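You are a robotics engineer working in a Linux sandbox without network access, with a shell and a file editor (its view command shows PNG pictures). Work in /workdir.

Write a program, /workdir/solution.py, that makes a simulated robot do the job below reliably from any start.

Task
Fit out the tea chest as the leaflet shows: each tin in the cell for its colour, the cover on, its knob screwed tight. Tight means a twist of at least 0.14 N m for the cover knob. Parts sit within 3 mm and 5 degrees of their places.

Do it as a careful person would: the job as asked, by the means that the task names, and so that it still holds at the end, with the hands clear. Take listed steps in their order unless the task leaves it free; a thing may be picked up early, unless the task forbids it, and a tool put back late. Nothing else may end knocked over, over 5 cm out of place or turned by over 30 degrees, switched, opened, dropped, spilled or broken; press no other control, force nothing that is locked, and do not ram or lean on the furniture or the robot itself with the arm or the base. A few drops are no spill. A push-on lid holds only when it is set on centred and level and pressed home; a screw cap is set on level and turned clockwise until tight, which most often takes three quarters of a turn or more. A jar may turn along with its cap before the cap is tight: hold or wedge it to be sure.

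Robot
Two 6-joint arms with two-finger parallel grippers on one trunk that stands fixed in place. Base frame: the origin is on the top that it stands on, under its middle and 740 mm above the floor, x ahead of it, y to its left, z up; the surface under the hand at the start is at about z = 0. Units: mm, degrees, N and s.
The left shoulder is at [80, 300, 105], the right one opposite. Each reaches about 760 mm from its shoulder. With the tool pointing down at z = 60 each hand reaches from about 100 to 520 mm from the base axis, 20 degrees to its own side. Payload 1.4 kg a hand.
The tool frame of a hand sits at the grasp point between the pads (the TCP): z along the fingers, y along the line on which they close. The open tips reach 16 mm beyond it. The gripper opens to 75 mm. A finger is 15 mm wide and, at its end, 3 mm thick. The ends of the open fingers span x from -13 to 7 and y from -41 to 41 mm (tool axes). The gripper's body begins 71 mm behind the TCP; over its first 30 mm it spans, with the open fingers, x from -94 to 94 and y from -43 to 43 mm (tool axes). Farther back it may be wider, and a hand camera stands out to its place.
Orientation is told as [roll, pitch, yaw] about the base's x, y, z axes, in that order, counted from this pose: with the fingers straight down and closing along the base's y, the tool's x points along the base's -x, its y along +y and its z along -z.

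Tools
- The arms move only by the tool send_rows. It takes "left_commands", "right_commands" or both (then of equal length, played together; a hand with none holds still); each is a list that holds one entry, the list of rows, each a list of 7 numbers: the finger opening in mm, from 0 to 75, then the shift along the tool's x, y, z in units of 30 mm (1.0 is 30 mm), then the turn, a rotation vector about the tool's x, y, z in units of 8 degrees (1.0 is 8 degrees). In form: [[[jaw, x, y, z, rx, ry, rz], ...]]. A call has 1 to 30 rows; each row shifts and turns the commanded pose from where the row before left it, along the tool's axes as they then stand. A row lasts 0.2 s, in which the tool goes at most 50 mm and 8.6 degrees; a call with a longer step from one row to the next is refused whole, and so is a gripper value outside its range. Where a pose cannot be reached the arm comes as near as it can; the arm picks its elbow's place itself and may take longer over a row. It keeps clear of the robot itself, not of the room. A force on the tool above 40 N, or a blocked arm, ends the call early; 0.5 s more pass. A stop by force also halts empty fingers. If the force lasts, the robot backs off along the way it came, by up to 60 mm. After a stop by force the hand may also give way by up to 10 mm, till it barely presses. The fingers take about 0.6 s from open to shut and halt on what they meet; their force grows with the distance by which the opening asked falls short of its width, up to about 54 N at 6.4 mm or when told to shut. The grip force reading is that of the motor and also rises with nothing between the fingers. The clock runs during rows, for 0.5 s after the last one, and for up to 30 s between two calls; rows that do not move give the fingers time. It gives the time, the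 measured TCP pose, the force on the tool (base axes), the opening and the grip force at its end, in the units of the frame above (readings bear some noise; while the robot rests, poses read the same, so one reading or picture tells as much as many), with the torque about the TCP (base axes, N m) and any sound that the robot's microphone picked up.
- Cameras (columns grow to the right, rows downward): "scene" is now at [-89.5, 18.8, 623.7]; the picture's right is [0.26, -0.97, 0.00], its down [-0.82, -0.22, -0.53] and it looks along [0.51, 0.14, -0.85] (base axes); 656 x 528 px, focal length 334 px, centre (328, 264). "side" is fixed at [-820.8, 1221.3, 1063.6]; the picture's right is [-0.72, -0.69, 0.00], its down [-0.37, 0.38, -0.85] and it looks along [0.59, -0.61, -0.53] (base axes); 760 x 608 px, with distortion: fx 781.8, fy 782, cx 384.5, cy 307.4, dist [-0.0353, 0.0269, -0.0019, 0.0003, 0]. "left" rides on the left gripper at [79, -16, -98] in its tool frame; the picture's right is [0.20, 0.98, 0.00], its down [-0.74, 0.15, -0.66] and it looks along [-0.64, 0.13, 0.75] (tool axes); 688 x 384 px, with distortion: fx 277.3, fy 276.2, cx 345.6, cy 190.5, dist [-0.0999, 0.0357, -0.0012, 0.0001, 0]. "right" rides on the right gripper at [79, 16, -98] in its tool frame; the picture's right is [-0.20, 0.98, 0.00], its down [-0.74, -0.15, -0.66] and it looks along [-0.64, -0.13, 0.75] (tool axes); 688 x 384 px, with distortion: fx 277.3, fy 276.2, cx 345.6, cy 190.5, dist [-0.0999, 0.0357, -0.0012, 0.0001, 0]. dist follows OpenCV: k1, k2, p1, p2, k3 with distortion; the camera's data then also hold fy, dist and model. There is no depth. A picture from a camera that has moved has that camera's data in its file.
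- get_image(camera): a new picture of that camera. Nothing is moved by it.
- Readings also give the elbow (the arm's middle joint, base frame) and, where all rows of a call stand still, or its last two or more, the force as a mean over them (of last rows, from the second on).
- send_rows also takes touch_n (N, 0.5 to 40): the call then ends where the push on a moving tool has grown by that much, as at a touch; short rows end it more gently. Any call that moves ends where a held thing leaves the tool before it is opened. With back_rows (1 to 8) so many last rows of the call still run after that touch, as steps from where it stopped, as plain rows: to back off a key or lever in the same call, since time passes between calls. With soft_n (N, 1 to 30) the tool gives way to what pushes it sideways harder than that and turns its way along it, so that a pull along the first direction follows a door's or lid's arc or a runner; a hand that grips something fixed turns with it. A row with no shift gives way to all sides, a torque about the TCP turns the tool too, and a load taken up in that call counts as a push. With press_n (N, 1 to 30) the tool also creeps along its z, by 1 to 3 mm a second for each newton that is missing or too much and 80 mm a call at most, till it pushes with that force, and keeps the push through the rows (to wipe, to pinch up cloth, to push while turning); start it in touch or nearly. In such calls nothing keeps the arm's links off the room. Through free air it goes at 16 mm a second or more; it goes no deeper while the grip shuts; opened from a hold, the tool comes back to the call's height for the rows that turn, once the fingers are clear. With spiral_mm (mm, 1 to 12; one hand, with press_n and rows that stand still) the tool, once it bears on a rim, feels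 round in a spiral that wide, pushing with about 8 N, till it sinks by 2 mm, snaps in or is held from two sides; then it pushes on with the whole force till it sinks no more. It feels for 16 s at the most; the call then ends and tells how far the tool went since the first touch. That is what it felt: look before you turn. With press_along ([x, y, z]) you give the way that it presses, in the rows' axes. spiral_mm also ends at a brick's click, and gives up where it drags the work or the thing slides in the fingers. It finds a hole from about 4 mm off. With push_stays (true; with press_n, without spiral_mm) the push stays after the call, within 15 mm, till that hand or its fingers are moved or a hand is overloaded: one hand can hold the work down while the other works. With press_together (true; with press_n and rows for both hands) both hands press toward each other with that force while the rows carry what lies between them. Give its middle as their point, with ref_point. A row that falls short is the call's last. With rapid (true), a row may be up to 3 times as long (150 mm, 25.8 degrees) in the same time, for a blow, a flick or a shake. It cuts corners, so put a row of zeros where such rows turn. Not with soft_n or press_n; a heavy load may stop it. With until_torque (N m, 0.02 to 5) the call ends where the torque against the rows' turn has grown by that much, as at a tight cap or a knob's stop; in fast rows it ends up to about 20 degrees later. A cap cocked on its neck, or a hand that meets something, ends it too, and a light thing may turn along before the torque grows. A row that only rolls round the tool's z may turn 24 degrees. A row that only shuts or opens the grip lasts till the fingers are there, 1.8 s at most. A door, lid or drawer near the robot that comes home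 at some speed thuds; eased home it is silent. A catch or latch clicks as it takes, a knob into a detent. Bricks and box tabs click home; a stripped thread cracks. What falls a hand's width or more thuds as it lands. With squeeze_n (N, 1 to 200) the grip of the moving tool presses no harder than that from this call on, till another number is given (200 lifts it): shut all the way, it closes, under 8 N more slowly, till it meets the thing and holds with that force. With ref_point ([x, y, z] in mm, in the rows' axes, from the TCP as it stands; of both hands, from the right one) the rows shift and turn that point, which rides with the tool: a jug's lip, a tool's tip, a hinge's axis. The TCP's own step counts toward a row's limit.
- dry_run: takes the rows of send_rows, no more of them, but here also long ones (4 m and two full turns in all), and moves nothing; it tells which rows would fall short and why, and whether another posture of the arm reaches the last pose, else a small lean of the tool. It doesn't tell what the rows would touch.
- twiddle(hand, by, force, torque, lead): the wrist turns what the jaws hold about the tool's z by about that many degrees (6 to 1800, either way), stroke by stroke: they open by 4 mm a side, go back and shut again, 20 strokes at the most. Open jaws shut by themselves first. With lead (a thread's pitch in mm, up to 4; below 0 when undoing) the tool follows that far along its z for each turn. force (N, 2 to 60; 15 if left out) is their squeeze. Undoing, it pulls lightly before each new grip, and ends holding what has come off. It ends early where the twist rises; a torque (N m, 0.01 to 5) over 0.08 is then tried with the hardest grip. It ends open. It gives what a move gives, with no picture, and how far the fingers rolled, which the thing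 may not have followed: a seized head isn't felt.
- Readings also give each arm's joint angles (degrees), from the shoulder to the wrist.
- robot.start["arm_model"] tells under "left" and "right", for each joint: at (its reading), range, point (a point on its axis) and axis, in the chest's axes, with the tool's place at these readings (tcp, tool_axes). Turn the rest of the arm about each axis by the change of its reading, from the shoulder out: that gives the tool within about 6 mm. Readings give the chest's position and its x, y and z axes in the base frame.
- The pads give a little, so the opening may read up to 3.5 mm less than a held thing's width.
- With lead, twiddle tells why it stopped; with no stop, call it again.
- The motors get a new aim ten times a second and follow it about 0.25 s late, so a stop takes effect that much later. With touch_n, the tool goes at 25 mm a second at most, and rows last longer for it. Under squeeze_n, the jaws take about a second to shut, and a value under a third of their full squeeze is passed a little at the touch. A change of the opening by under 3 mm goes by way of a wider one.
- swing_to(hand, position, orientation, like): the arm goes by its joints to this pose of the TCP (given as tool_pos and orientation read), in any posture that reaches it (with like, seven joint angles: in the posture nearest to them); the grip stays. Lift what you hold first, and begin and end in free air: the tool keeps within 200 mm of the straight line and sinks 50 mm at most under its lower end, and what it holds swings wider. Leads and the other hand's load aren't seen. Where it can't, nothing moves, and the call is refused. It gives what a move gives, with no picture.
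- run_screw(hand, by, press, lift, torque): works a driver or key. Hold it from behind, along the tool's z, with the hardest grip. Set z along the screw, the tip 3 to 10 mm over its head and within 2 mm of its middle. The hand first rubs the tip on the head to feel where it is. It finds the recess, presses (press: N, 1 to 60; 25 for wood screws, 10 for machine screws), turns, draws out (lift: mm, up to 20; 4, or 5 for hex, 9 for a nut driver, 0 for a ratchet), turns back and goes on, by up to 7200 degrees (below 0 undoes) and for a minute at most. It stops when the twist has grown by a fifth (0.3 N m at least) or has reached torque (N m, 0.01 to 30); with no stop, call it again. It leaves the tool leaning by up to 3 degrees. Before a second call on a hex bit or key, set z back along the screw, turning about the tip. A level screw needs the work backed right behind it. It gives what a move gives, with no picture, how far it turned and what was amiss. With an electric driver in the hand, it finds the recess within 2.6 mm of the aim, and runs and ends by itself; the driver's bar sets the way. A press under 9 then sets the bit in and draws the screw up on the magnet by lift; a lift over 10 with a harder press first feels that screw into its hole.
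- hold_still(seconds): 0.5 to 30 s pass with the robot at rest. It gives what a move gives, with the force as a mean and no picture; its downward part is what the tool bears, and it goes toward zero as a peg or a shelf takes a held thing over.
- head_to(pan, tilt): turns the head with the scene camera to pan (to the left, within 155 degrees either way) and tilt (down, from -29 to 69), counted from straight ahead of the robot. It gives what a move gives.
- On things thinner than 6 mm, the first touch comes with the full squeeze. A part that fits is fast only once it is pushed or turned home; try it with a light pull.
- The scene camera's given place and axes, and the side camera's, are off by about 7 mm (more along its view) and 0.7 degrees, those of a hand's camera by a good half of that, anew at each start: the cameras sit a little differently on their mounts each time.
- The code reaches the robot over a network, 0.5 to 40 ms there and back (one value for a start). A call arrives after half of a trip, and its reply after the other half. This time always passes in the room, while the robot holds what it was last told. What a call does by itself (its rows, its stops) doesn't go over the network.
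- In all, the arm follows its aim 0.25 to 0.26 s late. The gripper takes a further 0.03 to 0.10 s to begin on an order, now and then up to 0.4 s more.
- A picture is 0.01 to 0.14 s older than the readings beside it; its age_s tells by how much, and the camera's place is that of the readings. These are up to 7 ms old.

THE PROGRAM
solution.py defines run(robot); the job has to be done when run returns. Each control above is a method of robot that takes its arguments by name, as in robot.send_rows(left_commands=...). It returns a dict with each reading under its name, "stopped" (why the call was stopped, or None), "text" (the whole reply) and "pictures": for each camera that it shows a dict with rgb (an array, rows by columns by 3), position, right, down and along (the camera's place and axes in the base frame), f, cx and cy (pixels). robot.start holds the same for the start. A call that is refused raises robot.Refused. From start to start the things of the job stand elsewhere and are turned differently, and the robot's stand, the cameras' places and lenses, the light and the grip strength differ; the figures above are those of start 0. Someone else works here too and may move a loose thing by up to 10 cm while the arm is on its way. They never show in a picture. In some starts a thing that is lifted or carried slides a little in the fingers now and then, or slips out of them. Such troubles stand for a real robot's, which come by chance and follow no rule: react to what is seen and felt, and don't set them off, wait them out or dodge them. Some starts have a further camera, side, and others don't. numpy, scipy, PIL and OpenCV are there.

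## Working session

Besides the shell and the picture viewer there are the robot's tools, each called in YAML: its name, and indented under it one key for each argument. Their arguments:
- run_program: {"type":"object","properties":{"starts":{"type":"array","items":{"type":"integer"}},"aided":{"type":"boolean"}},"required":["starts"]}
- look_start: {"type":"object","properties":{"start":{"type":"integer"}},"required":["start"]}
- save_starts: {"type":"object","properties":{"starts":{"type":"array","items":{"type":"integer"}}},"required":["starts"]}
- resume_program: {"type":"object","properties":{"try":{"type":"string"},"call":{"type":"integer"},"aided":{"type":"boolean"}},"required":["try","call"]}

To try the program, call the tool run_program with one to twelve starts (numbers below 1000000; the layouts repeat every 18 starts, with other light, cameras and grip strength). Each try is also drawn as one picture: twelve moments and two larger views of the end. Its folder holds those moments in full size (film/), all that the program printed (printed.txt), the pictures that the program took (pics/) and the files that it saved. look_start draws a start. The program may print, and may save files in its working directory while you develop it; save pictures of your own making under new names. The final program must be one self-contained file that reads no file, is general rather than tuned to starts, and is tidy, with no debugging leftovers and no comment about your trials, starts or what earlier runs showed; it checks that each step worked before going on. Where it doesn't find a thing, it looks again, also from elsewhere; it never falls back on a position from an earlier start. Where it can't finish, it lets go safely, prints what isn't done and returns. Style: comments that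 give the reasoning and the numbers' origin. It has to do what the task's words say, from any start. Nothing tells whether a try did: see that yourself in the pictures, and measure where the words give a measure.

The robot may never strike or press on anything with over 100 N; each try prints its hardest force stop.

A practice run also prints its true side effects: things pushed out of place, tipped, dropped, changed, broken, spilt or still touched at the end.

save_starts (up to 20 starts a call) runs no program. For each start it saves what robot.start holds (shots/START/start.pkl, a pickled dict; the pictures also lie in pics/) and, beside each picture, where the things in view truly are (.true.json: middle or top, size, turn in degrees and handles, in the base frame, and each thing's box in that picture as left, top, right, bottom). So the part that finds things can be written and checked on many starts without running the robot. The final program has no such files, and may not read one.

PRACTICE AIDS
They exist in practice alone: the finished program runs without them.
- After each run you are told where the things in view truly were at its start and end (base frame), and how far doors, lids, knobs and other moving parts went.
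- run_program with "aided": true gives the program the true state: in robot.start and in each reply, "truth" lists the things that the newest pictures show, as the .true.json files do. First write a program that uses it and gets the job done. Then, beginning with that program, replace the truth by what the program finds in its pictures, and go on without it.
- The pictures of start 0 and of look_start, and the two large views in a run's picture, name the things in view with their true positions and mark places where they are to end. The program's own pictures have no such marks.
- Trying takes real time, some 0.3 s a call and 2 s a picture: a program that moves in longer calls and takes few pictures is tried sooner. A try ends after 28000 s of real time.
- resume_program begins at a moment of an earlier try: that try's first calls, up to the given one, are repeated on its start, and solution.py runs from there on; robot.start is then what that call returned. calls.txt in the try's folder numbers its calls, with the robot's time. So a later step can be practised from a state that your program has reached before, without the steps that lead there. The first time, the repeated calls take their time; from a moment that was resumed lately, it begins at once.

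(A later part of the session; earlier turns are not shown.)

```bash
cd /workdir && cat src/40_things.py src/42_hand.py
```

```text
# ---------------------------------------------------------------- the things
# Sizes are the parts' own, measured in calibrated pictures. A colour is given as ranges of
# hue, saturation and value in a balanced picture, in which the worktop has the value 0.65.

BOARD_TOP = 8.0
FLOOR, RIM = 10.0, 50.0  # of the chest, over its foot
PITCH = 56.0             # from cell to cell


def within(values, low, high, soft):
    """1 inside a range, fading to 0 over a soft border."""
    return np.clip(1 + np.minimum(values - low, high - values) / soft, 0, 1)


def colour_match(hsv, colour):
    hues, saturations, values = colour
    match = within(hsv[..., 1], *saturations, 0.12) * within(np.log(hsv[..., 2] + 1e-3), *np.log(values), 0.35)
    if hues:
        off = (hsv[..., 0] - np.mean(hues) + 180) % 360 - 180
        match = match * within(np.abs(off), 0, np.ptp(hues) / 2, 3 + np.ptp(hues) / 4)
    return match.astype(np.float32)


def hold(point, pad, tilt, yaw=0):
    """The tool's pose in a part's axes: a point of the pads lies on a point of the part, and
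    the hand comes from above, leaning toward its camera's side by the tilt."""
    return frame(point, spin(yaw * Z) @ spin(tilt * Y) @ spin(180 * X)) @ frame(-np.array(pad))


class Thing:
    """Something with a pose (None while that is unknown), a shape and a look."""

    solids = ()
    colour = None
    probes = None   # points that should show in that colour
    distinct = 0.7  # how firmly an outline must have another colour outside
    DOUBT = np.array([3, 3, 1, 0.7, 0.7, 2])  # of a pose that a search gives
    ENOUGH = 0.45   # the merit from which a fit is believed
    SURE = 0.62     # and from which no other way of resting is tried
    HELD_DOUBT = np.array([2.5, 0.4, 2.5, 0.3, 2.5, 0.2])  # of its pose between the pads
    TILES = 8       # how many patches of the worktop a search tests
    margin = 0.0    # room to keep free around it

    def __init__(self, name, pose=None, solids=None):
        self.name, self.pose = name, pose
        if solids:
            self.solids = solids

    @property
    def opaque(self):
        return self.solids

    @property
    def place(self):
        return self.pose[:3, 3]

    def distance(self, points):
        local = carry(inverse(self.pose), points)
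        return np.min([solid.distance(local) for solid in self.solids], 0) - self.margin

    def hides(self, eye, points, grow):
        back = inverse(self.pose)
        eye, points = carry(back, eye), carry(back, points)
        return np.any([solid.hides(eye, points, grow) for solid in self.opaque
                       if solid.distance(eye) > 10], 0)  # a camera doesn't see its own housing

    def skin(self):
        return np.vstack([solid.skin() for solid in self.solids])

    def clashes(self, pose, other):
        """Whether, at a pose, this thing would take up room that another one fills."""
        twin = Thing(self.name, pose, self.solids)
        return min(other.distance(carry(pose, self.core())).min(),
                   twin.distance(carry(other.pose, other.core())).min()) < 12

    def core(self):
        """Points well inside, for where a pose is only roughly known."""
        return np.vstack([Solid(solid.middle, np.maximum(solid.half - 16, 0.1), solid.is_round).skin(10)
                          for solid in self.solids])

    def marks(self, eye):
        return np.vstack([box_marks(solid, eye) for solid in self.solids])

    def facing_marks(self, eye):
        """The marks that the thing itself doesn't hide from an eye."""
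        rows = self.marks(eye)
        for solid in self.opaque:
            rows = rows[~solid.hides(eye, rows[:, :3], -0.4)]
        return rows

    def likeness(self, view, colour=None):
        """For each pixel, how much it looks like this thing, from 0 to 1."""
        colour = colour or self.colour
        if colour not in view.matches:
            view.matches[colour] = colour_match(view.hsv, colour)
        return view.matches[colour]

    def probe(self, view, points):
        return sample(self.likeness(view), view.project(points))

    def upsets(self):
        """The poses in which it can rest at the origin, other than upright."""
        return []

    def twins(self, pose):
        """The poses in which it would fill the same room."""
        return [pose, nudged(pose, [0, 0, 0, 0, 0, 180])]

    def twin_like(self, pose, model):
        return min(self.twins(pose), key=lambda twin: length(change_between(model, twin)[3:]))

    def turn_between(self, a, b):
        return length(change_between(a, self.twin_like(b, a))[3:])

    def is_near(self, a, b, shift, turn):
        return length(a[:3, 3] - b[:3, 3]) < shift and self.turn_between(a, b) < turn


# The teas and their colours in the leaflet's order, which is that of the chest's cells.
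TEAS = {"breakfast": ((2, 15), (0.5, 1), (0.15, 1.2)), "ginger": ((22, 33), (0.62, 1), (0.25, 1.3)),
        "lemon": ((40, 54), (0.45, 1), (0.2, 1.3)), "mint": ((80, 140), (0.24, 1), (0.08, 0.9)),
        "jasmine": (None, (0, 0.18), (0.3, 1.4)), "earl grey": ((200, 228), (0.35, 1), (0.1, 1)),
        "berry": ((262, 305), (0.25, 1), (0.08, 0.9)), "assam": (None, (0, 0.35), (0.01, 0.22))}


class Chest(Thing):
    """Its origin is the middle of its foot; x points to the back row, y to the red end.
    Once a divider or a tin is in, it counts as a piece of the chest."""

    PLINTH = Solid((0, 0, 5), (72, 128, 5))
    WALLS = (*[Solid((58.5 * s, 0, 30), (4.5, 119, 20)) for s in (1, -1)],
             *[Solid((0, 114.5 * s, 30), (63, 4.5, 20)) for s in (1, -1)])
    # Its edges are rounded, so it shows about a millimetre less at top and foot.
    SHOWN = tuple(Solid(solid.middle, solid.half - Z) for solid in (PLINTH, *WALLS))
    # Each cell's floor has a dot of its tea's colour.
    DOTS = np.array([[PITCH * row, PITCH * (1.5 - cell), FLOOR] for row in (0.5, -0.5) for cell in range(4)])
    DOT_RADIUS = 15.7
    colour = ((15, 35), (0.28, 0.9), (0.04, 0.55))

    def __init__(self):
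        super().__init__("tea chest")
        self.contents, self.probes = {}, self.DOTS.copy()

    @property
    def solids(self):
        return (self.PLINTH, *self.WALLS, *self.contents.values())

    @property
    def opaque(self):
        return (*self.SHOWN, *self.contents.values())

    def rests(self):
        return [frame(axes=spin(yaw * Z)) for yaw in range(-30, 31, 5)]

    def probe(self, view, points):
        pixels = view.project(points)
        return np.stack([sample(self.likeness(view, colour), pixels[..., cell, :])
                         for cell, colour in enumerate(TEAS.values())], -1)

    def marks(self, eye):
        rows = [ring_marks(dot, self.DOT_RADIUS, LIGHT_INSIDE, 20) for dot in self.DOTS]
        rows += [ring_marks(piece.middle + 35 * Z, Tin.RING, ANY_LINE, 16) if piece.is_round
                 else box_marks(piece, eye, LIGHT_INSIDE) for piece in self.contents.values()]
        walls = box_marks(Solid((0, 0, 30), (62.9, 118.9, 19.1)), eye)
        # Where the walls stand before the plinth, wood meets wood and shows no edge.
        walls = walls[~self.PLINTH.hides(eye, eye + 3 * (walls[:, :3] - eye), 1.5)]
        return np.vstack(rows + [walls, box_marks(self.SHOWN[0], eye)])

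    def take_in(self, part):
        shape, place = part.solids[0], carry(inverse(self.pose), part.place)
        if shape.is_round:  # a tin has 2 mm of play in its cell; a divider has hardly any
            self.contents[part] = Solid((*place[:2], part.home[2, 3]), shape.half, is_round=True)
            self.probes[part.cell, 2] = FLOOR + 70
        else:
            self.contents[part] = Solid(part.home[:3, 3], np.abs(part.home[:3, :3]) @ shape.half)
        part.pose = None

    def single_out(self, part):
        part.pose = self.pose @ frame(self.contents.pop(part).middle, part.home[:3, :3])


class Divider(Thing):
    """Its origin is its middle; x runs along it, z is up when it stands in the chest."""

    colour = ((28, 42), (0.18, 0.62), (0.2, 1.0))
    HALF_HEIGHT = 19.0
    TILES = 50
    WIDTH, WIDE, LOOSE = 4.0, 28.0, 16.0
    ABOVE, WEIGHT = 52.0, 0.15

    def __init__(self, slot):
        """Slot 0 runs along the chest, slots 1 to 3 across it."""
        self.half = 57.5 if slot else 113.5
        super().__init__("short divider %d" % slot if slot else "long divider",
                         solids=[Solid((0, 0, 0), (self.half, 2, self.HALF_HEIGHT))])
        self.home = (frame((0, PITCH * (2 - slot), FLOOR + self.HALF_HEIGHT)) if slot
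                     else frame((FLOOR + self.HALF_HEIGHT) * Z, spin(90 * Z)))
        self.probes = np.linspace((-self.half + 4, 0, 12), (self.half - 4, 0, 12), 8)
        self.rails = [Solid((0, 6 * s, -12), (0.6 * self.half, 3, 7)) for s in (1, -1)]  # while in its rack

    @property
    def opaque(self):
        return [*self.solids, *self.rails]

    def rests(self):
        return [frame(self.HALF_HEIGHT * Z, spin(yaw * Z)) for yaw in range(80, 101, 5)]

    def holds(self):
        # Between the notches, the tips 15 mm under the top edge and so 9 mm over the rails.
        return [hold((x, 0, 4), (0, 0, TIP), tilt) for x in (34, 88) if x < self.half
                for tilt in range(-10, 41, 5)]

    def marks(self, eye):
        return box_marks(self.solids[0], eye, gap=3.0)


class Turned(Thing):
    """A round thing. Its origin is its middle; z points to its top."""

    profile = ()
    DOUBT = np.array([3, 3, 2, 5, 5, 0.01])  # it may lean on the board's edge

    def skin(self):
        return np.vstack([radius * circle(12) + z * Z for radius, z in self.profile])

    def resting(self, slant, yaw):
        """Its pose on level ground at the origin."""
        angle = math.radians(slant)
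        height = (np.array(self.profile) @ [math.sin(angle), -math.cos(angle)]).max()
        return frame(height * Z, spin(yaw * Z) @ spin(slant * Y))

    def rests(self):
        return [self.resting(0, 0)]

    def upsets(self):
        return [self.resting(90, yaw) for yaw in range(0, 360, 24)]

    def twins(self, pose):
        level = self.twin_like(pose, frame(axes=spin(heading(pose[:3, 2]) * Z)))
        return [nudged(level, [0, 0, 0, 0, 0, yaw]) for yaw in range(0, 360, 10)]

    def twin_like(self, pose, model):
        axis = pose[:3, 2]
        x = unit(np.cross(model[:3, 1], axis) + 1e-6)
        return frame(pose[:3, 3], np.array([x, np.cross(axis, x), axis]).T)

    def turn_between(self, a, b):
        return angle_between(a[:3, 2], b[:3, 2])


class Tin(Turned):
    solids = (Solid((0, 0, 0), (24, 24, 35), is_round=True),)
    opaque = (Solid((0, 0, 0), (23.5, 23.5, 34), is_round=True),)
    profile = ((22.6, -35), (23.9, -33.7), (23.9, 33.8), (22.7, 35))
    probes = np.vstack([16 * circle(3, z, z + 360) + z * Z for z in (-27, 0, 27)])
    WIDTH, WIDE, LOOSE = 48.0, 70.0, 55.0
    ABOVE, WEIGHT = 50.0, 0.7
    RING = 19.5

    def __init__(self, tea):
        super().__init__(tea + " tin")
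        self.colour, self.cell = TEAS[tea], list(TEAS).index(tea)
        self.home = frame(Chest.DOTS[self.cell] + 35 * Z)
        if tea == "jasmine":
            self.distinct = 0.0  # white on white
        if self.colour[0] is None:
            self.TILES = 200  # black and white are everywhere

    def holds(self):
        """By its top, the tips 18 mm down the 30 that stand proud of the chest. A lying tin
        can also be taken by its middle or its foot."""
        sideways = [(26, 70), (26, 90), (0, 75), (0, 90), (0, 105), (0, 120),
                    *[(-27, tilt) for tilt in (90, 105, 115, 120, 125, 130, 140, 160, 180)]]
        return ([hold((33 - abs(tilt) / 6) * Z, -2 * X, tilt) for tilt in range(-55, 60, 5)]
                + [hold(height * Z, 5 * Z, sense * tilt) for height, tilt in sideways for sense in (1, -1)])

    def marks(self, eye):
        """Its outline, the ring printed on its lid, and the gold band."""
        return np.vstack([turned_marks(self.profile, eye, 3.5), ring_marks(35 * Z, self.RING, ANY_LINE, 30),
                          ring_marks(20.8 * Z, 23.9, ANY_LINE, 36)])


class Knob(Turned):
    solids = (Solid((0, 0, 7), (15, 15, 9), is_round=True), Solid((0, 0, -9), (9, 9, 7), is_round=True))
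    opaque = (Solid((0, 0, 7.5), (15, 15, 3.5), is_round=True),)
    profile = ((8.9, -16), (9.3, -4.2), (14.9, 1.8), (14.9, 12.8), (10.4, 16))
    colour = ((16, 32), (0.25, 0.75), (0.08, 0.7))
    probes = np.vstack([10 * circle(5) + 8 * Z, -8 * Z])
    SURE = 1.0
    WIDTH, WIDE, LOOSE = 30.0, 56.0, 44.0
    ABOVE, WEIGHT = 30.0, 0.1
    home = frame((FLOOR + 82.6 + 16) * Z)

    def upsets(self):
        return super().upsets() + [self.resting(180, 0)]

    def holds(self):
        """By its head, or by its stem if that points up."""
        return ([hold(7 * Z, 9 * Z, tilt) for tilt in (*range(-60, 61, 5), -105, -90, -75, 75, 90, 105)]
                + [hold(-10 * Z, 11 * Z, tilt) for tilt in range(120, 241, 5)])

    def marks(self, eye):
        return turned_marks(self.profile, eye, 2.0)


class Cover(Thing):
    """Its origin is the middle of its open underside; its axes are the chest's."""

    solids = (Solid((0, 0, 39.5), (67.5, 123.5, 39.5)), Solid((0, 0, 87), (8, 8, 8), is_round=True))
    opaque = (Solid((0, 0, 81), (15, 15, 1.5), is_round=True),)
    colour = ((34, 50), (0.45, 1), (0.2, 1.2))  # of the brass plate under the stud
    probes = 10 * circle(6) + 82 * Z
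    PLATE = ((16, 79.1), (16, 81.6), (15, 82.6))
    STUD_TOP = 95.0
    WIDTH, WIDE, LOOSE = 6.0, 30.0, 24.0
    ABOVE, WEIGHT = 82.0, 3.2
    HELD_DOUBT = np.array([1.5, 1.5, 1.5, 2, 2, 2])
    home = frame(FLOOR * Z)
    # The brown edging round its foot is all that shows clearly of the clear box.
    EDGING = (*[Solid((65.8 * s, 0, 2.6), (1.9, 120, 1.95)) for s in (1, -1)],
              *[Solid((0, 121.7 * s, 2.6), (64, 1.9, 1.95)) for s in (1, -1)])

    def rests(self):
        return [frame(axes=spin(yaw * Z)) for yaw in range(0, 180, 4)]

    def holds(self):
        # By the stud, the tips just over the plate.
        return [hold(88.5 * Z, (2, 0, 12), tilt, yaw) for tilt in range(0, 41, 5) for yaw in range(0, 180, 10)]

    def marks(self, eye):
        rows = [box_marks(strip, eye, DARK_INSIDE, 8.0) for strip in self.EDGING]
        lengthwise = [row[np.abs(row[:, 3:6]) @ strip.half > 10] for row, strip in zip(rows, self.EDGING)]
        return np.vstack([turned_marks(self.PLATE, eye, 2.0)] + lengthwise)
@functools.cache
def hand_shape(side, opening):
    """The hand's solids, and points on its skin, in the tool's axes."""
    # A finger is a wedge. At each of these z it spans x from..to and is so thick.
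    sections = ((TIP, -8, 6, 3), (-14, -33, 7, 7), (-41, -62, 8, 18), (-53, -97, 8, 23), (-73, -97, 8, 23))
    solids, skin = [], []
    for finger in (1, -1):
        rings = np.array([[(x, finger * (opening / 2 + y), z)
                           for x, y in ((far, 0), (near, 0), (near, thick), (far, thick / 2),
                                        (far / 2, thick))] for z, far, near, thick in sections])
        for ring, following, count in zip(rings, rings[1:], (5, 3, 2, 1)):
            solids.append(Hull(np.vstack([ring, following])))
            skin += list(np.linspace(ring, following, count, endpoint=False))
    body = [Solid((-45, 0, -86), (52, 44, 15)),
            Solid((-44, 0, -135), (33, 33, 35), is_round=True),  # the grip's motor
            Solid((86, -17 * side, -99), (18, 18, 16)),          # the camera
            Solid((30, -10 * side, -111), (40, 10, 10))]         # its stalk
    return solids + body, np.vstack(skin + [solid.skin(37) for solid in body])


class Hand(Thing):
    """The gripper; its pose is the tool's."""

    # The fingers' outline as the hand's own camera sees it, y counted outward from the pad:
    # two corners along the pad's far edge, then three along the finger's back.
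    OUTLINES = {1: ((-7.6, 0, 15.7), (-40.9, 0, -30), (7.2, 1.55, 14.1), (7.8, 6.0, -13.8), (8.7, 18.4, -46.2)),
                -1: ((-9.6, 0, 14.8), (-34.0, 0, -30), (7.85, 2.05, 13.1), (7.9, 6.9, -14.2), (8.0, 19.9, -45.6))}
    colour = (None, (0, 1), (0.001, 0.4))

    def __init__(self, side, opening, pose):
        solids, self.points = hand_shape(side, round(opening))
        super().__init__("hand", pose, solids)
        self.side, self.opening = side, opening

    def facing_marks(self, eye):
        rows = []
        for finger, corners in self.OUTLINES.items():
            out = finger * self.side
            corners = (np.array(corners) + self.opening / 2 * Y) * [1, out, 1]
            for first, way in ((0, -out), (2, out), (3, out)):
                a, b = corners[first:first + 2]
                rows.append(line_marks(a + 0.06 * (b - a), b - 0.06 * (b - a), way * Y, DARK_INSIDE, 3.0))
        return np.vstack(rows)


def rod(name, a, b, radius):
    """A cylinder from one point to another."""
    way = unit(b - a)
    across = unit(np.cross(way, [0.1, 1, 0.01]))
    pose = frame((a + b) / 2, np.array([across, np.cross(way, across), way]).T)
    return Thing(name, pose, [Solid((0, 0, 0), (radius, radius, length(b - a) / 2), is_round=True)])
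```

```bash
cd /workdir && cat src/50_arm.py
```

```text
# ---------------------------------------------------------------- one arm


class Setback(Exception):
    """A step didn't go as planned. The job looks again and tries anew."""

    thing = None


class Missing(Setback):
    def __init__(self, thing):
        super().__init__("the %s isn't where it was expected" % thing.name)
        self.thing = thing


class Calibration:
    """Where the tool and its camera truly are for given joint readings.

    The unknowns, in order: the joints' zeros, the pose of the arm's foot, the pose of the
    camera on the hand, and how far four of the joints sag (degrees per N m). Their sigmas
    follow the robot's description; the usual sag and the gears' play are measured ones.
    """

    USUAL = np.r_[np.zeros(18), 0.05, 0.07, 0.35, 0.85]
    SIGMA = np.r_[[2.2] * 6, 22, 16, 5, 0.8, 0.8, 1.5, 2.5, 2.5, 3.5, [0.3] * 3, 0.04, 0.12, 0.2, 0.3]
    PLAY = np.array([0.15, 0.05, 0.03, 0.05, 0.07, 0.08])

    def __init__(self, side):
        self.side = side
        self.values, self.load = self.USUAL.copy(), np.zeros(4)
        self.sightings = []  # (posture, the chest's pose, that pose as the camera saw it, weight)
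        self.fingers = []    # (the hand's pose as its camera saw it, weight)

    def mount(self):
        return nudged(camera_mount(self.side), self.values[12:18])

    def foot(self):
        stated = frame(shoulder(self.side))
        return nudged(stated, self.values[6:12]) @ inverse(stated)

    def sag(self, joints):
        chain = links(self.side, joints)
        return np.r_[0, self.values[18:], 0] * (weight_torques(*chain) + load_torques(*chain, self.load))

    def tool(self, joints, lean=0.0):
        """lean tells, from -1 to 1, which way each joint last turned."""
        true = joints + self.values[:6] + self.sag(joints) - self.PLAY * lean
        return self.foot() @ tool_pose(self.side, true)

    def joints(self, pose):
        """The readings at which the tool truly has this pose; None beyond reach."""
        true = joints_for(self.side, inverse(self.foot()) @ pose)
        if leeway(true) < -10:
            return None
        return true - self.values[:6] - self.sag(true - self.values[:6])

    @staticmethod
    def weight(spread, floor):
        return np.linalg.cholesky(np.linalg.inv(spread + np.diag(np.square(floor)))).T

    def misses(self):
        mount = self.mount()
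        return np.array([weight @ change_between(chest, self.tool(*posture) @ mount @ seen)
                         for posture, chest, seen, weight in self.sightings])

    def see_fingers(self, view, opening):
        hand, view = Hand(self.side, opening, None), copy.copy(view)
        view.pose, view.screens = np.eye(4), []
        fit = Fit(hand, [view], inverse(camera_mount(self.side)), [4, 4, 4, 0.6, 0.6, 0.6])
        note('fingers', opening, change_between(inverse(camera_mount(self.side)), fit.pose), fit.count, '%.2f' % fit.share, np.sqrt(np.diag(fit.spread)))  #DEV
        if fit.share > 0.5:
            self.fingers.append((fit.pose, self.weight(fit.spread, [0.8, 0.4, 0.8, 0.1, 0.1, 0.1])))

    def solve(self):
        def residuals(values):
            self.values = values
            fingers = [weight @ change_between(np.eye(4), self.mount() @ seen) / len(self.fingers) ** 0.5
                       for seen, weight in self.fingers]
            return np.r_[self.misses().ravel(), np.ravel(fingers), (values - self.USUAL) / self.SIGMA]

        self.values = least_squares(residuals, self.values, x_scale=self.SIGMA, loss="soft_l1",
                                    f_scale=2.5, max_nfev=6).x


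class Arm:
    """Moves one arm and knows its state. All poses are true ones.

    The joints are springs with friction, and the hand gives way by about 5 mm a newton
    sideways and 2 mm a newton upward. So a light push is made by aiming a little beyond
    what is touched, and the readings tell whether the hand got through.
    """

    def __init__(self, robot, name):
        self.robot, self.name = robot, name
        self.side = 1 if name == "left" else -1
        self.calibration = Calibration(self.side)
        self.joints, self.lean = None, np.zeros(6)
        self.load, self.grip = None, None  # what is held, and its pose in the tool's axes
        self.read(robot.start)
        self.aim = self.joints     # what the motors were last told; rows count from there
        self.wanted = self.joints  # the same without the lead that friction needs
        self.sense = np.zeros(6)   # which way each joint is being led, from -1 to 1
        # How far each joint trails its aim, turning up and turning down; learnt on the way.
        self.drag = np.array([[0.3, 0.65, 0.6, 0.35, 0.4, 0.4], [0.3, 0.7, 0.55, 0.35, 0.4, 0.4]])
        self.jaw = OPEN

    def read(self, reply):
        joints = np.delete(reply[self.name + "_joint angles"], 2)  # the third joint is a dummy
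        # The angles come rounded to 0.1 degree; the tool's place, good to 0.1 mm, refines them.
        lever = levers(self.side, joints)
        miss = reply[self.name + "_tool_pos"] - tool_pose(self.side, joints)[:3, 3]
        joints = joints + lever.T @ np.linalg.solve(lever @ lever.T + (0.12 / 0.03) ** 2 * np.eye(3), miss)
        if self.joints is not None:
            moved = np.where(np.abs(joints - self.joints) > 0.11, joints - self.joints, 0)
            self.lean = np.clip(self.lean + moved / Calibration.PLAY, -1, 1)
        self.joints = joints
        self.opening = reply[self.name + "_gripper_width"]
        self.force = np.array(reply.get(self.name + "_mean force", reply[self.name + "_ft_force"]))
        self.moment = np.array(reply[self.name + "_moment"])
        if self.load:
            self.load.pose = self.tool @ self.grip
        self.reply = reply  #DEV

    @property
    def tool(self):
        return self.calibration.tool(self.joints, self.lean)

    @property
    def is_empty(self):
        """Whether the fingers have shut on nothing. The thinnest part reads 3 mm."""
        return self.opening < 1.5

    @property
    def pace(self):
        """The speed for long ways, in mm/s."""
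        return 150 if self.load else 220

    def view(self):
        picture = self.robot.get_image(camera=self.name)["pictures"][self.name]
        view = View(picture, self.tool @ self.calibration.mount())
        view.screens = [Hand(self.side, self.opening, self.tool)]
        keep(self, view, picture)  #DEV
        return view

    def reach(self, pose):
        joints = self.calibration.joints(pose)
        if leeway(joints) < 0:
            raise Setback("a pose is beyond the %s arm's reach" % self.name)
        return joints

    def play(self, aims, **how):
        """Sends joint aims as rows, split where a step is more than a row may take."""
        steps = []
        for aim in aims:
            last = steps[-1] if steps else self.aim
            change = change_between(tool_pose(self.side, last), tool_pose(self.side, aim))
            count = 1 + int(max(length(change[:3]) / 48, length(change[3:]) / 8.4))
            steps += list(np.linspace(last, aim, count + 1)[1:])
        for first in range(0, len(steps), 30):
            part = steps[first:first + 30]
            poses = [tool_pose(self.side, aim) for aim in (self.aim, *part)]
            rows = [[float(self.jaw), *(change_between(a, b) / [30, 30, 30, 8, 8, 8]).tolist()]
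                    for a, b in zip(poses, poses[1:])]
            reply = self.robot.send_rows(**{self.name + "_commands": [rows]}, **how)
            self.read(reply)
            self.aim = part[-1]
            heard(self)  #DEV
            if reply["stopped"] or "short by" in reply["text"]:
                self.aim = self.wanted = self.joints  # rows now count from where the arm stands
                if "left the tool" in reply["text"]:
                    self.check_load(gone=True)
                raise Setback("the %s arm %s" % (self.name, reply["stopped"] or "fell short"))
            self.check_load(gone=self.is_empty)

    def check_load(self, gone):
        load = self.load
        if load and gone:
            self.bear(None)
            raise Missing(load)

    def droop(self, posture):
        """By how much the load pulls the joints off their aims."""
        return load_torques(*links(self.side, posture), self.calibration.load) / STIFFNESS

    def bear(self, load, grip=None):
        self.load, self.grip = load, grip
        self.calibration.load = np.r_[carry(grip, load.solids[0].middle), load.WEIGHT] if load else np.zeros(4)

    def follow(self, postures):
        """Goes through postures, one a row, leading each joint by as much as it trails."""
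        aims = []
        for posture in postures:
            self.sense = np.clip(self.sense + (posture - self.wanted) / 0.1, -1, 1)
            self.wanted = posture
            lead = self.sense * np.where(self.sense > 0, *self.drag)
            aims.append(np.clip(posture + lead - self.droop(posture), LOWEST, HIGHEST))
        self.play(aims)

    def move(self, postures, speed):
        """Moves through free air, straight in joint space, at a speed in mm/s."""
        corners = np.array([self.joints, *postures])
        fine = np.vstack([np.linspace(a, b, 4, endpoint=False) for a, b in zip(corners, corners[1:])]
                         + [corners[-1]])
        poses = [tool_pose(self.side, joints) for joints in fine]
        steps = np.array([change_between(a, b) for a, b in zip(poses, poses[1:])])
        # A row lasts 0.2 s and may turn by 8.6 degrees. The first and last go at half pace.
        rows = np.maximum(length(steps[:, :3]) / (0.2 * speed), length(steps[:, 3:]) / min(7.5, speed / 12))
        clock = np.r_[0, np.cumsum(rows + 1e-9)]
        pace = np.ones(math.ceil(clock[-1] + min(1.0, clock[-1] / 2)))
        pace[[0, -1]] = 0.5
        times = np.cumsum(pace) / pace.sum() * clock[-1]
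        self.wanted = self.joints
        self.follow(np.array([np.interp(times, clock, column) for column in fine.T]).T)
        if length(tool_pose(self.side, self.joints)[:3, 3] - poses[-1][:3, 3]) > 14:
            self.relax()
            raise Setback("something holds the %s arm back" % self.name)
        turned = (np.abs(self.sense) == 1) & (np.abs(corners[-1] - corners[0]) > 0.12)
        trail = np.clip((self.aim + self.droop(self.joints) - self.joints) * self.sense, -0.3, 1.6)
        for drag, sense in zip(self.drag, (1, -1)):
            drag += 0.4 * (trail - drag) * (turned & (self.sense == sense))

    def line(self, start, end, count):
        change = change_between(start, end)
        return [self.reach(nudged(start, change * (k + 1) / count)) for k in range(count)]

    def glide(self, pose, speed=60):
        """Moves the tool along a straight line through free air."""
        start = self.tool
        self.move(self.line(start, pose, 1 + int(length(pose[:3, 3] - start[:3, 3]) / 12)), speed)

    def push(self, poses, rows):
        """Aims through poses, in so many rows each, whatever holds the hand back."""
        poses = [self.calibration.tool(self.wanted), *poses]
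        self.follow([joints for a, b in zip(poses, poses[1:]) for joints in self.line(a, b, rows)])

    def settle(self, pose, point, slack, speed=60):
        """Brings a point (in the tool's axes) to within a slack of where a pose has it,
        seen from above. Shoulder and elbow only move in jumps, so the last trims are left
        to the first joint and the wrist."""
        self.glide(pose, speed)
        for _ in range(8):
            tool = self.tool
            miss = carry(pose, point) - carry(tool, point)
            turn = spin_of(pose[:3, :3] @ tool[:3, :3].T)
            if abs(miss[2]) > 1.5 * slack + 0.5 or length(miss) > 5:
                self.glide(pose)
            elif length(miss[:2]) > slack or abs(turn[2]) > 0.4 * slack:
                axes = links(self.side, self.joints)[1]
                at = carry(tool_pose(self.side, self.joints), point)
                effect = np.vstack([levers(self.side, self.joints, at)[:2], 2 * axes[:, 2]]) * [1, 0, 0, 1, 0, 1]
                trim = np.linalg.solve(effect.T @ effect + 0.1 * np.eye(6), effect.T @ np.r_[miss[:2], 2 * turn[2]])
                self.move([self.joints + trim], speed)
            else:
                break
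        note('settled', _, miss, turn)  #DEV

    def relax(self):
        self.wanted, self.sense = self.joints, np.zeros(6)
        self.play([(self.aim + self.joints) / 2, self.joints])

    def set_jaw(self, opening, **how):
        self.jaw = opening
        self.play([self.aim] * 2, **how)

    def body(self, joints=None, margin=0.0):
        """The arm as things, to hide others or to stand in their way. The first two are its foot."""
        joints = self.joints if joints is None else joints
        points = carry(self.calibration.foot(), links(self.side, joints + self.calibration.values[:6])[0])
        spans = [(points[0] * [1, 1, 0], points[0] + 40 * Z, 52)]
        for a, b, radius in ((1, 2, 50), (2, 3, 50), (3, 4, 48)):
            over = 35 * unit(points[b] - points[a])
            spans.append((points[a] - over, points[b] + over, radius))
        pieces = [Thing("arm's plate", frame(spans[0][0]), [Solid((0, 0, 0), (38, 102, 4))]),
                  *[rod("arm", *span) for span in spans],
                  Hand(self.side, self.opening, self.calibration.tool(joints))]
        for piece in pieces:
            piece.margin = margin
        return pieces

    def clearances(self, postures, obstacles, opening=None, cargo=None):
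        """For each posture, the least distance from the arm, its hand and a cargo (points in
        the tool's axes) to the obstacles."""
        return self.gaps(postures, obstacles, opening, cargo).min(0)

    def gaps(self, postures, obstacles, opening=None, cargo=None):
        skin = hand_shape(self.side, round(self.opening if opening is None else opening))[1]
        if cargo is not None:
            skin = np.vstack([skin, cargo])
        foot, points = self.calibration.foot(), []
        for posture in postures:
            axles, _, tool = links(self.side, posture + self.calibration.values[:6] + self.calibration.sag(posture))
            points.append(np.vstack([np.linspace(axles[1], axles[2], 7)[3:6],
                                     np.linspace(axles[2], axles[3], 7), axles[4], carry(tool, skin)]))
        points, radii = carry(foot, np.array(points)), np.r_[[48.0] * 11, np.zeros(len(skin))]
        return np.array([(thing.distance(points) - radii).min(1) for thing in obstacles])

    def spares_foot(self, posture):
        """The robot keeps the hand about 12 mm off the arm's foot, going by its bare readings."""
        tool = tool_pose(self.side, posture)
        foot = Solid(shoulder(self.side) * [1, 1, 0], (52, 52, 145), is_round=True)
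        return (foot.distance(tool[:3, 3]) > 220
                or foot.distance(carry(tool, hand_shape(self.side, OPEN)[1])).min() > 13)

    def lifted(self, joints, height):
        """A posture with the hand higher. Pointing straight down, the tool can't rise far,
        so it leans outward, and draws in, by as much as it must."""
        tool = self.calibration.tool(joints)
        pivot = carry(tool, self.grip[:3, 3] if self.load else TIP * Z)
        outward = unit((pivot - shoulder(self.side)) * [1, 1, 0])
        for inward, lean in itertools.product((0, 0.3, 0.8), range(0, 45, 4)):
            moved = frame(pivot + height * (Z - inward * outward), spin(lean * np.cross(outward, Z)))
            higher = self.calibration.joints(moved @ frame(-pivot) @ tool)
            if leeway(higher) > 2:
                return higher
        return joints

    def route(self, goal, obstacles):
        """The lowest way to a posture that keeps 22 mm from each obstacle, or, near its
        ends, nearly as much as these have. None if there is no such way."""
        start, cargo = self.joints, carry(self.grip, self.load.skin()) if self.load else None

        def ways():
            yield [goal]
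            for height in (30, 60, 100, 170):
                high_start, high_goal = self.lifted(start, height), self.lifted(goal, height)
                yield [high_start, goal]
                yield [high_goal, goal]
                yield [high_start, high_goal, goal]
            for height in (100, 40):  # drawn in, the arm gets past tall things
                drawn_in = [np.r_[end[0], REST[1:5], end[5]] for end in (start, goal)]
                yield [self.lifted(start, height), *drawn_in, self.lifted(goal, height), goal]

        for way in ways():
            corners = [start, *way]
            postures = np.vstack([np.linspace(a, b, 2 + int(np.abs((b - a) * SWEEP).max() / 25))
                                  for a, b in zip(corners, corners[1:])])
            gaps = self.gaps(postures, obstacles, max(self.opening, self.jaw), cargo)
            tips = np.array([tool_pose(self.side, posture)[:3, 3] for posture in postures])
            needed = np.min([np.minimum(gaps[:, [end]], 0.7 * gaps[:, [end]]) - 2
                             + 0.3 * np.maximum(length((tips - tips[end]) * [1, 1, 0.2]) - 20, 0)
                             for end in (0, -1)], 0)
            if (gaps >= np.minimum(22, needed)).all() and all(map(self.spares_foot, postures[1:-1])):
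                return way
        return None
```

```bash
cd /workdir && cat src/60_bench.py
```

```text
# ---------------------------------------------------------------- the workplace


class Bench:
    """What is known of the workplace, and how the arms get about and look around in it."""

    def __init__(self, robot):
        self.robot, self.dice = robot, np.random.default_rng(1)
        self.arms = [Arm(robot, "left"), Arm(robot, "right")]
        self.chest, self.cover, self.knob = Chest(), Cover("cover"), Knob("knob")
        self.dividers = [Divider(slot) for slot in range(4)]
        self.tins = [Tin(tea) for tea in TEAS]
        self.parts = [*self.dividers, *self.tins, self.cover, self.knob]  # in the leaflet's order
        head = np.array(robot.start["pictures"]["scene"]["position"])
        self.mast = [rod("mast", 0 * Z, 75 * Z, 48), rod("mast", 60 * Z, head - [45, 0, 110], 26),
                     rod("mast", head - [45, 0, 130], head + [-20, 0, 60], 50)]
        self.worktop = Thing("worktop", frame(), [Solid((0, 0, -50), (2000, 2000, 50))])
        self.fixtures = [self.worktop, *self.mast]
        self.board = self.leaflet = self.spots = None
        self.racks, self.views, self.done = [], [], []
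        self.mishaps = []   # (arm, posture) where the present step went wrong; these are shunned
        self.origin = None  # where the part in hand was taken from
        # While something hasn't been found, it may be anywhere, and as high as the cover's stud.
        self.unseen = [Thing("unseen", frame(), [Solid((0, 0, 0), (2000, 2000, 100))])]
        self.ceiling = True

    def place_fixtures(self):
        """The board lies under the chest, the leaflet leans behind it, and walls stand
        behind and to the right of the worktop."""
        kit = frame(self.chest.place * [1, 1, 0], self.chest.pose[:3, :3])
        self.board = Thing("board", kit, [Solid((25, 0, 0), (160, 430, BOARD_TOP))])
        self.leaflet = Thing("leaflet", nudged(kit, [196, 0, 0, 0, 30, 0]), [Solid((20, 0, 160), (20, 190, 160))])
        walls = Thing("walls", kit, [Solid((0, -720, 0), (2000, 100, 2000)), Solid((490, 0, 0), (100, 2000, 2000))])
        self.fixtures += [self.board, self.leaflet, walls]
        self.spots = self.grounded(carry(kit, np.mgrid[-330:340:4, -570:580:4, 0:1].reshape(3, -1).T))
        for thing in (self.leaflet, self.mast[0], *[arm.body()[1] for arm in self.arms]):
            self.spots = self.spots[thing.distance(self.spots + 10 * Z) > 0]

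    def grounded(self, points):
        """The points of the worktop or the board that lie under some points."""
        flat = points * [1.0, 1, 0]
        return flat + BOARD_TOP * Z * (self.board.distance(flat) < 0)[..., None]

    def things(self, *left_out):
        return [thing for thing in (self.chest, *self.parts, *self.racks)
                if thing.pose is not None and thing not in left_out]

    def other(self, arm):
        return self.arms[arm is self.arms[0]]

    def obstacles(self, arm, *left_out):
        """All that may be in an arm's way, but for the other arm, which can give way."""
        feet = [piece for one in self.arms for piece in one.body()[:2]]
        return self.things(arm.load, *left_out) + self.fixtures + self.unseen * self.ceiling + feet

    # ------------------------------------------------------------ getting about

    def travel(self, arm, joints):
        """Takes an arm to a posture. The other one first steps aside if it must."""
        other = self.other(arm)
        asides = [REST + [swing, 0, 0, 0, 0, 0] for swing in (0, -25, -50)]
        asides = [other.joints, *itertools.compress(asides, other.clearances(asides, self.fixtures) > 20)]
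        for aside in sorted(asides, key=lambda one: -min(arm.clearances([joints], other.body(one)[2:])[0], 80)):
            way = arm.route(joints, self.obstacles(arm) + other.body(aside, 20))
            if way and aside is not other.joints:
                retreat = other.route(aside, self.obstacles(other) + arm.body(margin=20))
                if not retreat:
                    continue
                other.move(retreat, other.pace)
            if way:
                return arm.move(way, arm.pace)
        raise Setback("there is no free way for the %s arm" % arm.name)

    def rest(self, arm):
        if np.abs(arm.joints - REST)[1:].max() > 3:
            self.travel(arm, REST)

    def vantages(self, arm, target, distances, count):
        """Free postures, chosen at random, from which the hand's camera sees a point just
        past the fingertips."""
        dice, mount, found = self.dice, arm.calibration.mount(), []
        outward = heading(target - shoulder(arm.side))
        for _ in range(count):
            axes = (spin(outward * Z) @ spin([dice.uniform(-40, 40), dice.uniform(-50, 5), 0])
                    @ spin(dice.uniform(-115, 115) * Z) @ TOOL_DOWN)
            sight = axes @ mount[:3, :3] @ unit([dice.uniform(-0.3, 0.3), -0.3, 1])
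            eye = target - sight * dice.uniform(*distances)
            if sight[2] < -0.6:
                joints = arm.calibration.joints(frame(eye - axes @ mount[:3, 3], axes))
                if leeway(joints) > 6 and arm.spares_foot(joints):
                    found.append(joints)
        if not found:
            return np.empty((0, 6))
        cargo = carry(arm.grip, arm.load.skin()) if arm.load else None
        return np.array(found)[arm.clearances(found, self.obstacles(arm), cargo=cargo) > 40]

    # ------------------------------------------------------------ looking

    def hand_view(self, arm):
        arm.play([arm.aim])  # lets the joints come to rest
        view = arm.view()
        view.screens += [*self.other(arm).body(), *arm.body()[:2], *self.mast, self.leaflet]
        return view

    def scene_views(self):
        for pan in (0, 40, -40):
            self.robot.head_to(pan=pan, tilt=58)
            self.robot.hold_still(seconds=0.5)  # a picture is older than its camera's pose
            picture = self.robot.get_image(camera="scene")["pictures"]["scene"]
            view = View(picture)
            view.screens = [*self.arms[0].body(), *self.arms[1].body(), *self.mast[:2]]
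            keep(None, view, picture)  #DEV
            yield view

    def close_views(self, target, arm=None, distances=(200, 340), count=3):
        """Hand views of a point from postures far apart, the nearest unhindered one first."""
        arms = [arm] if arm else sorted(self.arms, key=lambda one: length(target - shoulder(one.side)))
        for arm in arms:
            postures = self.vantages(arm, target, distances, 250)
            if len(postures):
                break
        else:
            return
        mount = arm.calibration.mount()
        around = target + 22 * circle(6)
        screens = [thing for thing in self.things() if thing.distance(target) > 5] + self.mast
        hidden = np.array([np.any([thing.hides((arm.calibration.tool(joints) @ mount)[:3, 3], around, 0)
                                   | np.zeros(6, bool) for thing in screens], 0).sum() for joints in postures])
        cost = 40 * hidden + np.abs(postures - arm.joints).max(1)
        for _ in range(count):
            joints = postures[cost.argmin()]
            cost = cost + 200 * np.exp(-length(postures - joints) / 60)
            yield from self.tour(arm, [joints])

    def sweep(self, arm, count):
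        """Takes hand views of the parts of the worktop that have been seen least."""
        points = self.spots[::97] + 30 * Z
        postures = np.vstack([self.vantages(arm, target, (260, 400), 60)
                              for target in self.dice.choice(points, 60)])
        trial, mount, gains = self.hand_view(arm), arm.calibration.mount(), []
        seen = sum(view.sharpness(points) for view in (trial, *self.views))
        for joints in postures:
            trial.pose = arm.calibration.tool(joints) @ mount
            gains.append(trial.sharpness(points))
        chosen = []
        for _ in range(count):
            best = np.exp(-(seen + gains) / 1.5).sum(1).argmin()
            seen = seen + gains[best]
            gains[best] = 0 * seen
            chosen.append(postures[best])
        self.views += self.tour(arm, chosen)

    def tour(self, arm, postures):
        """Hand views from some postures, always going on to the nearest one."""
        while postures:
            postures.sort(key=lambda joints: -np.abs(joints - arm.joints).max())
            with contextlib.suppress(Setback):  # one view fewer does no harm
                self.travel(arm, postures.pop())
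                yield self.hand_view(arm)

    def spot(self, part, views, near=None):
        """Searches views for a part, everywhere or around a point."""
        others = self.things(part)
        places = self.spots if near is None else self.spots[length(self.spots - near) < 150]
        merit, pose = 0, None
        for rests in (part.rests(), part.upsets()):
            if rests and merit < part.SURE:
                verdicts = [borne_out(part, views, guess, others)
                            for guess in guesses_for(part, views, rests, places, others)]
                merit, pose = max([(merit, pose), *verdicts], key=lambda verdict: verdict[0])
        for view in views:
            view.matches.clear()  # they take much memory
        part.pose = pose if merit > part.ENOUGH else None
        note('spot', part.name, '%.2f' % merit, None if pose is None else (pose[:3, 3], pose[:3, 2]))  #DEV
        return part.pose is not None

    def find(self, parts):
        """Looks from more and more places until all the parts are found."""
        for _ in range(3):
            for arm in self.arms:
                self.sweep(arm, 4)
                self.rest(arm)
            self.views += self.scene_views()
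            # The plainest colours come last, when all else that looks like them is known.
            for part in sorted(parts, key=lambda one: (one is self.knob, one.colour[0] is None)):
                if part.pose is None:
                    self.spot(part, self.views)
            if all(part.pose is not None for part in parts):
                break
        self.views = []

    def find_again(self, part):
        """Looks for a part that has been moved or has fallen: first around its last place."""
        last, part.pose, self.ceiling = part.pose, None, True
        for arm in self.arms:
            if not arm.load:
                arm.jaw = OPEN  # the fingers then hide least
        if last is not None:
            near = self.grounded(last[:3, 3])
            for target in (near, *(near + 70 * circle(3))):
                self.views += self.close_views(target + 30 * Z, count=1 if self.views else 3)
                if self.views and self.spot(part, self.views, near):
                    break
        if part.pose is None:
            self.find([part])
        self.views, self.ceiling = [], part.pose is None
        if part.pose is None:
            raise Missing(part)

    def find_chest(self):
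        places = np.mgrid[150:560:5, -500:500:5, BOARD_TOP:BOARD_TOP + 1].reshape(3, -1).T
        for swing in (0, 25):  # the second time with the hands elsewhere
            for arm in self.arms:
                arm.move([arm.lifted(arm.joints, 60), REST + [swing, 0, 0, 0, 0, 0]], 220)
            for view in self.scene_views():
                for guess in guesses_for(self.chest, [view], self.chest.rests(), places):
                    fit = Fit(self.chest, [view], guess, [5, 5, 8, 1, 1, 3])
                    note('chest', fit.pose[:3, 3], fit.merit, fit.exposed)  #DEV
                    if fit.merit > 0.4 and fit.exposed > 0.5:
                        # Its height is known, and tells how far along the line of sight it is.
                        middle = view.on_level(view.project(carry(fit.pose, 20 * Z)), BOARD_TOP + 20)[0]
                        self.chest.pose = frame(middle - 20 * Z, spin(heading(fit.pose[:3, 0]) * Z))
                        return self.place_fixtures()
        raise Setback("the tea chest is nowhere to be seen")

    # ------------------------------------------------------------ calibrating

    def sight_chest(self, arm, view):
        """Notes how a view shows the chest, for the arm's calibration."""
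        known, guess = len(arm.calibration.sightings), self.chest.pose
        if known < 3:  # the error may still be more than from dot to dot
            places = self.spots[length(self.spots - self.chest.place) < 90]
            guess = (guesses_for(self.chest, [view], self.chest.rests(), places) + [guess])[0]
        fit = Fit(self.chest, [view], guess, np.array([12, 12, 10, 2.5, 2.5, 3]) / (1 + known / 4))
        fit = Fit(self.chest, [view], fit.pose, [3, 3, 3, 1, 1, 1])
        note('sight', arm.name, change_between(self.chest.pose, fit.pose), fit.count, '%.2f' % fit.share)  #DEV
        if fit.count < 90 or fit.share < 0.7:
            return False
        weight = Calibration.weight(fit.spread, [0.3] * 3 + [0.06] * 3)
        arm.calibration.sightings.append(
            ((arm.joints, arm.lean), self.chest.pose, inverse(view.pose) @ fit.pose, weight))
        return True

    def calibrate(self, arm):
        """Looks at the chest from postures as unlike each other as can be, and fits the
        arm's errors to what it sees of the chest and of its own fingers."""
        self.rest(self.other(arm))
        postures = self.vantages(arm, self.chest.place + 20 * Z, (220, 350), 900)
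        # The first view, made with all errors still in, is the one nearest to the rest posture.
        chosen = [postures[length(postures - REST).argmin()]]
        while len(chosen) < 10:
            apart = np.min([length((postures - one) / postures.std(0)) for one in chosen], 0)
            chosen.append(postures[apart.argmax()])
        views = []
        for view in self.tour(arm, chosen):
            views.append((view, arm.joints, arm.lean))
            if self.sight_chest(arm, view):
                arm.calibration.see_fingers(view, arm.opening)
                arm.calibration.solve()
        for view, *posture in views:
            view.screens[0].pose = arm.calibration.tool(*posture)
            view.pose = view.screens[0].pose @ arm.calibration.mount()
            self.views.append(view)
        misses = arm.calibration.misses()
        note('calibrated', arm.name, arm.calibration.values, 'misses', np.sqrt((misses ** 2).mean(1)))  #DEV

    def survey(self):
        self.find_chest()
        for arm in self.arms[::-1]:
            self.calibrate(arm)
        # All places count from the chest as the scene camera saw it, a few cm off at worst.
        # The arms' feet show by how much, and the mast stands between them.
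        for piece in self.mast:
            piece.pose[:2, 3] += np.mean([arm.calibration.values[6:8] for arm in self.arms], 0)
        self.find(self.parts)
        self.ceiling = False
```

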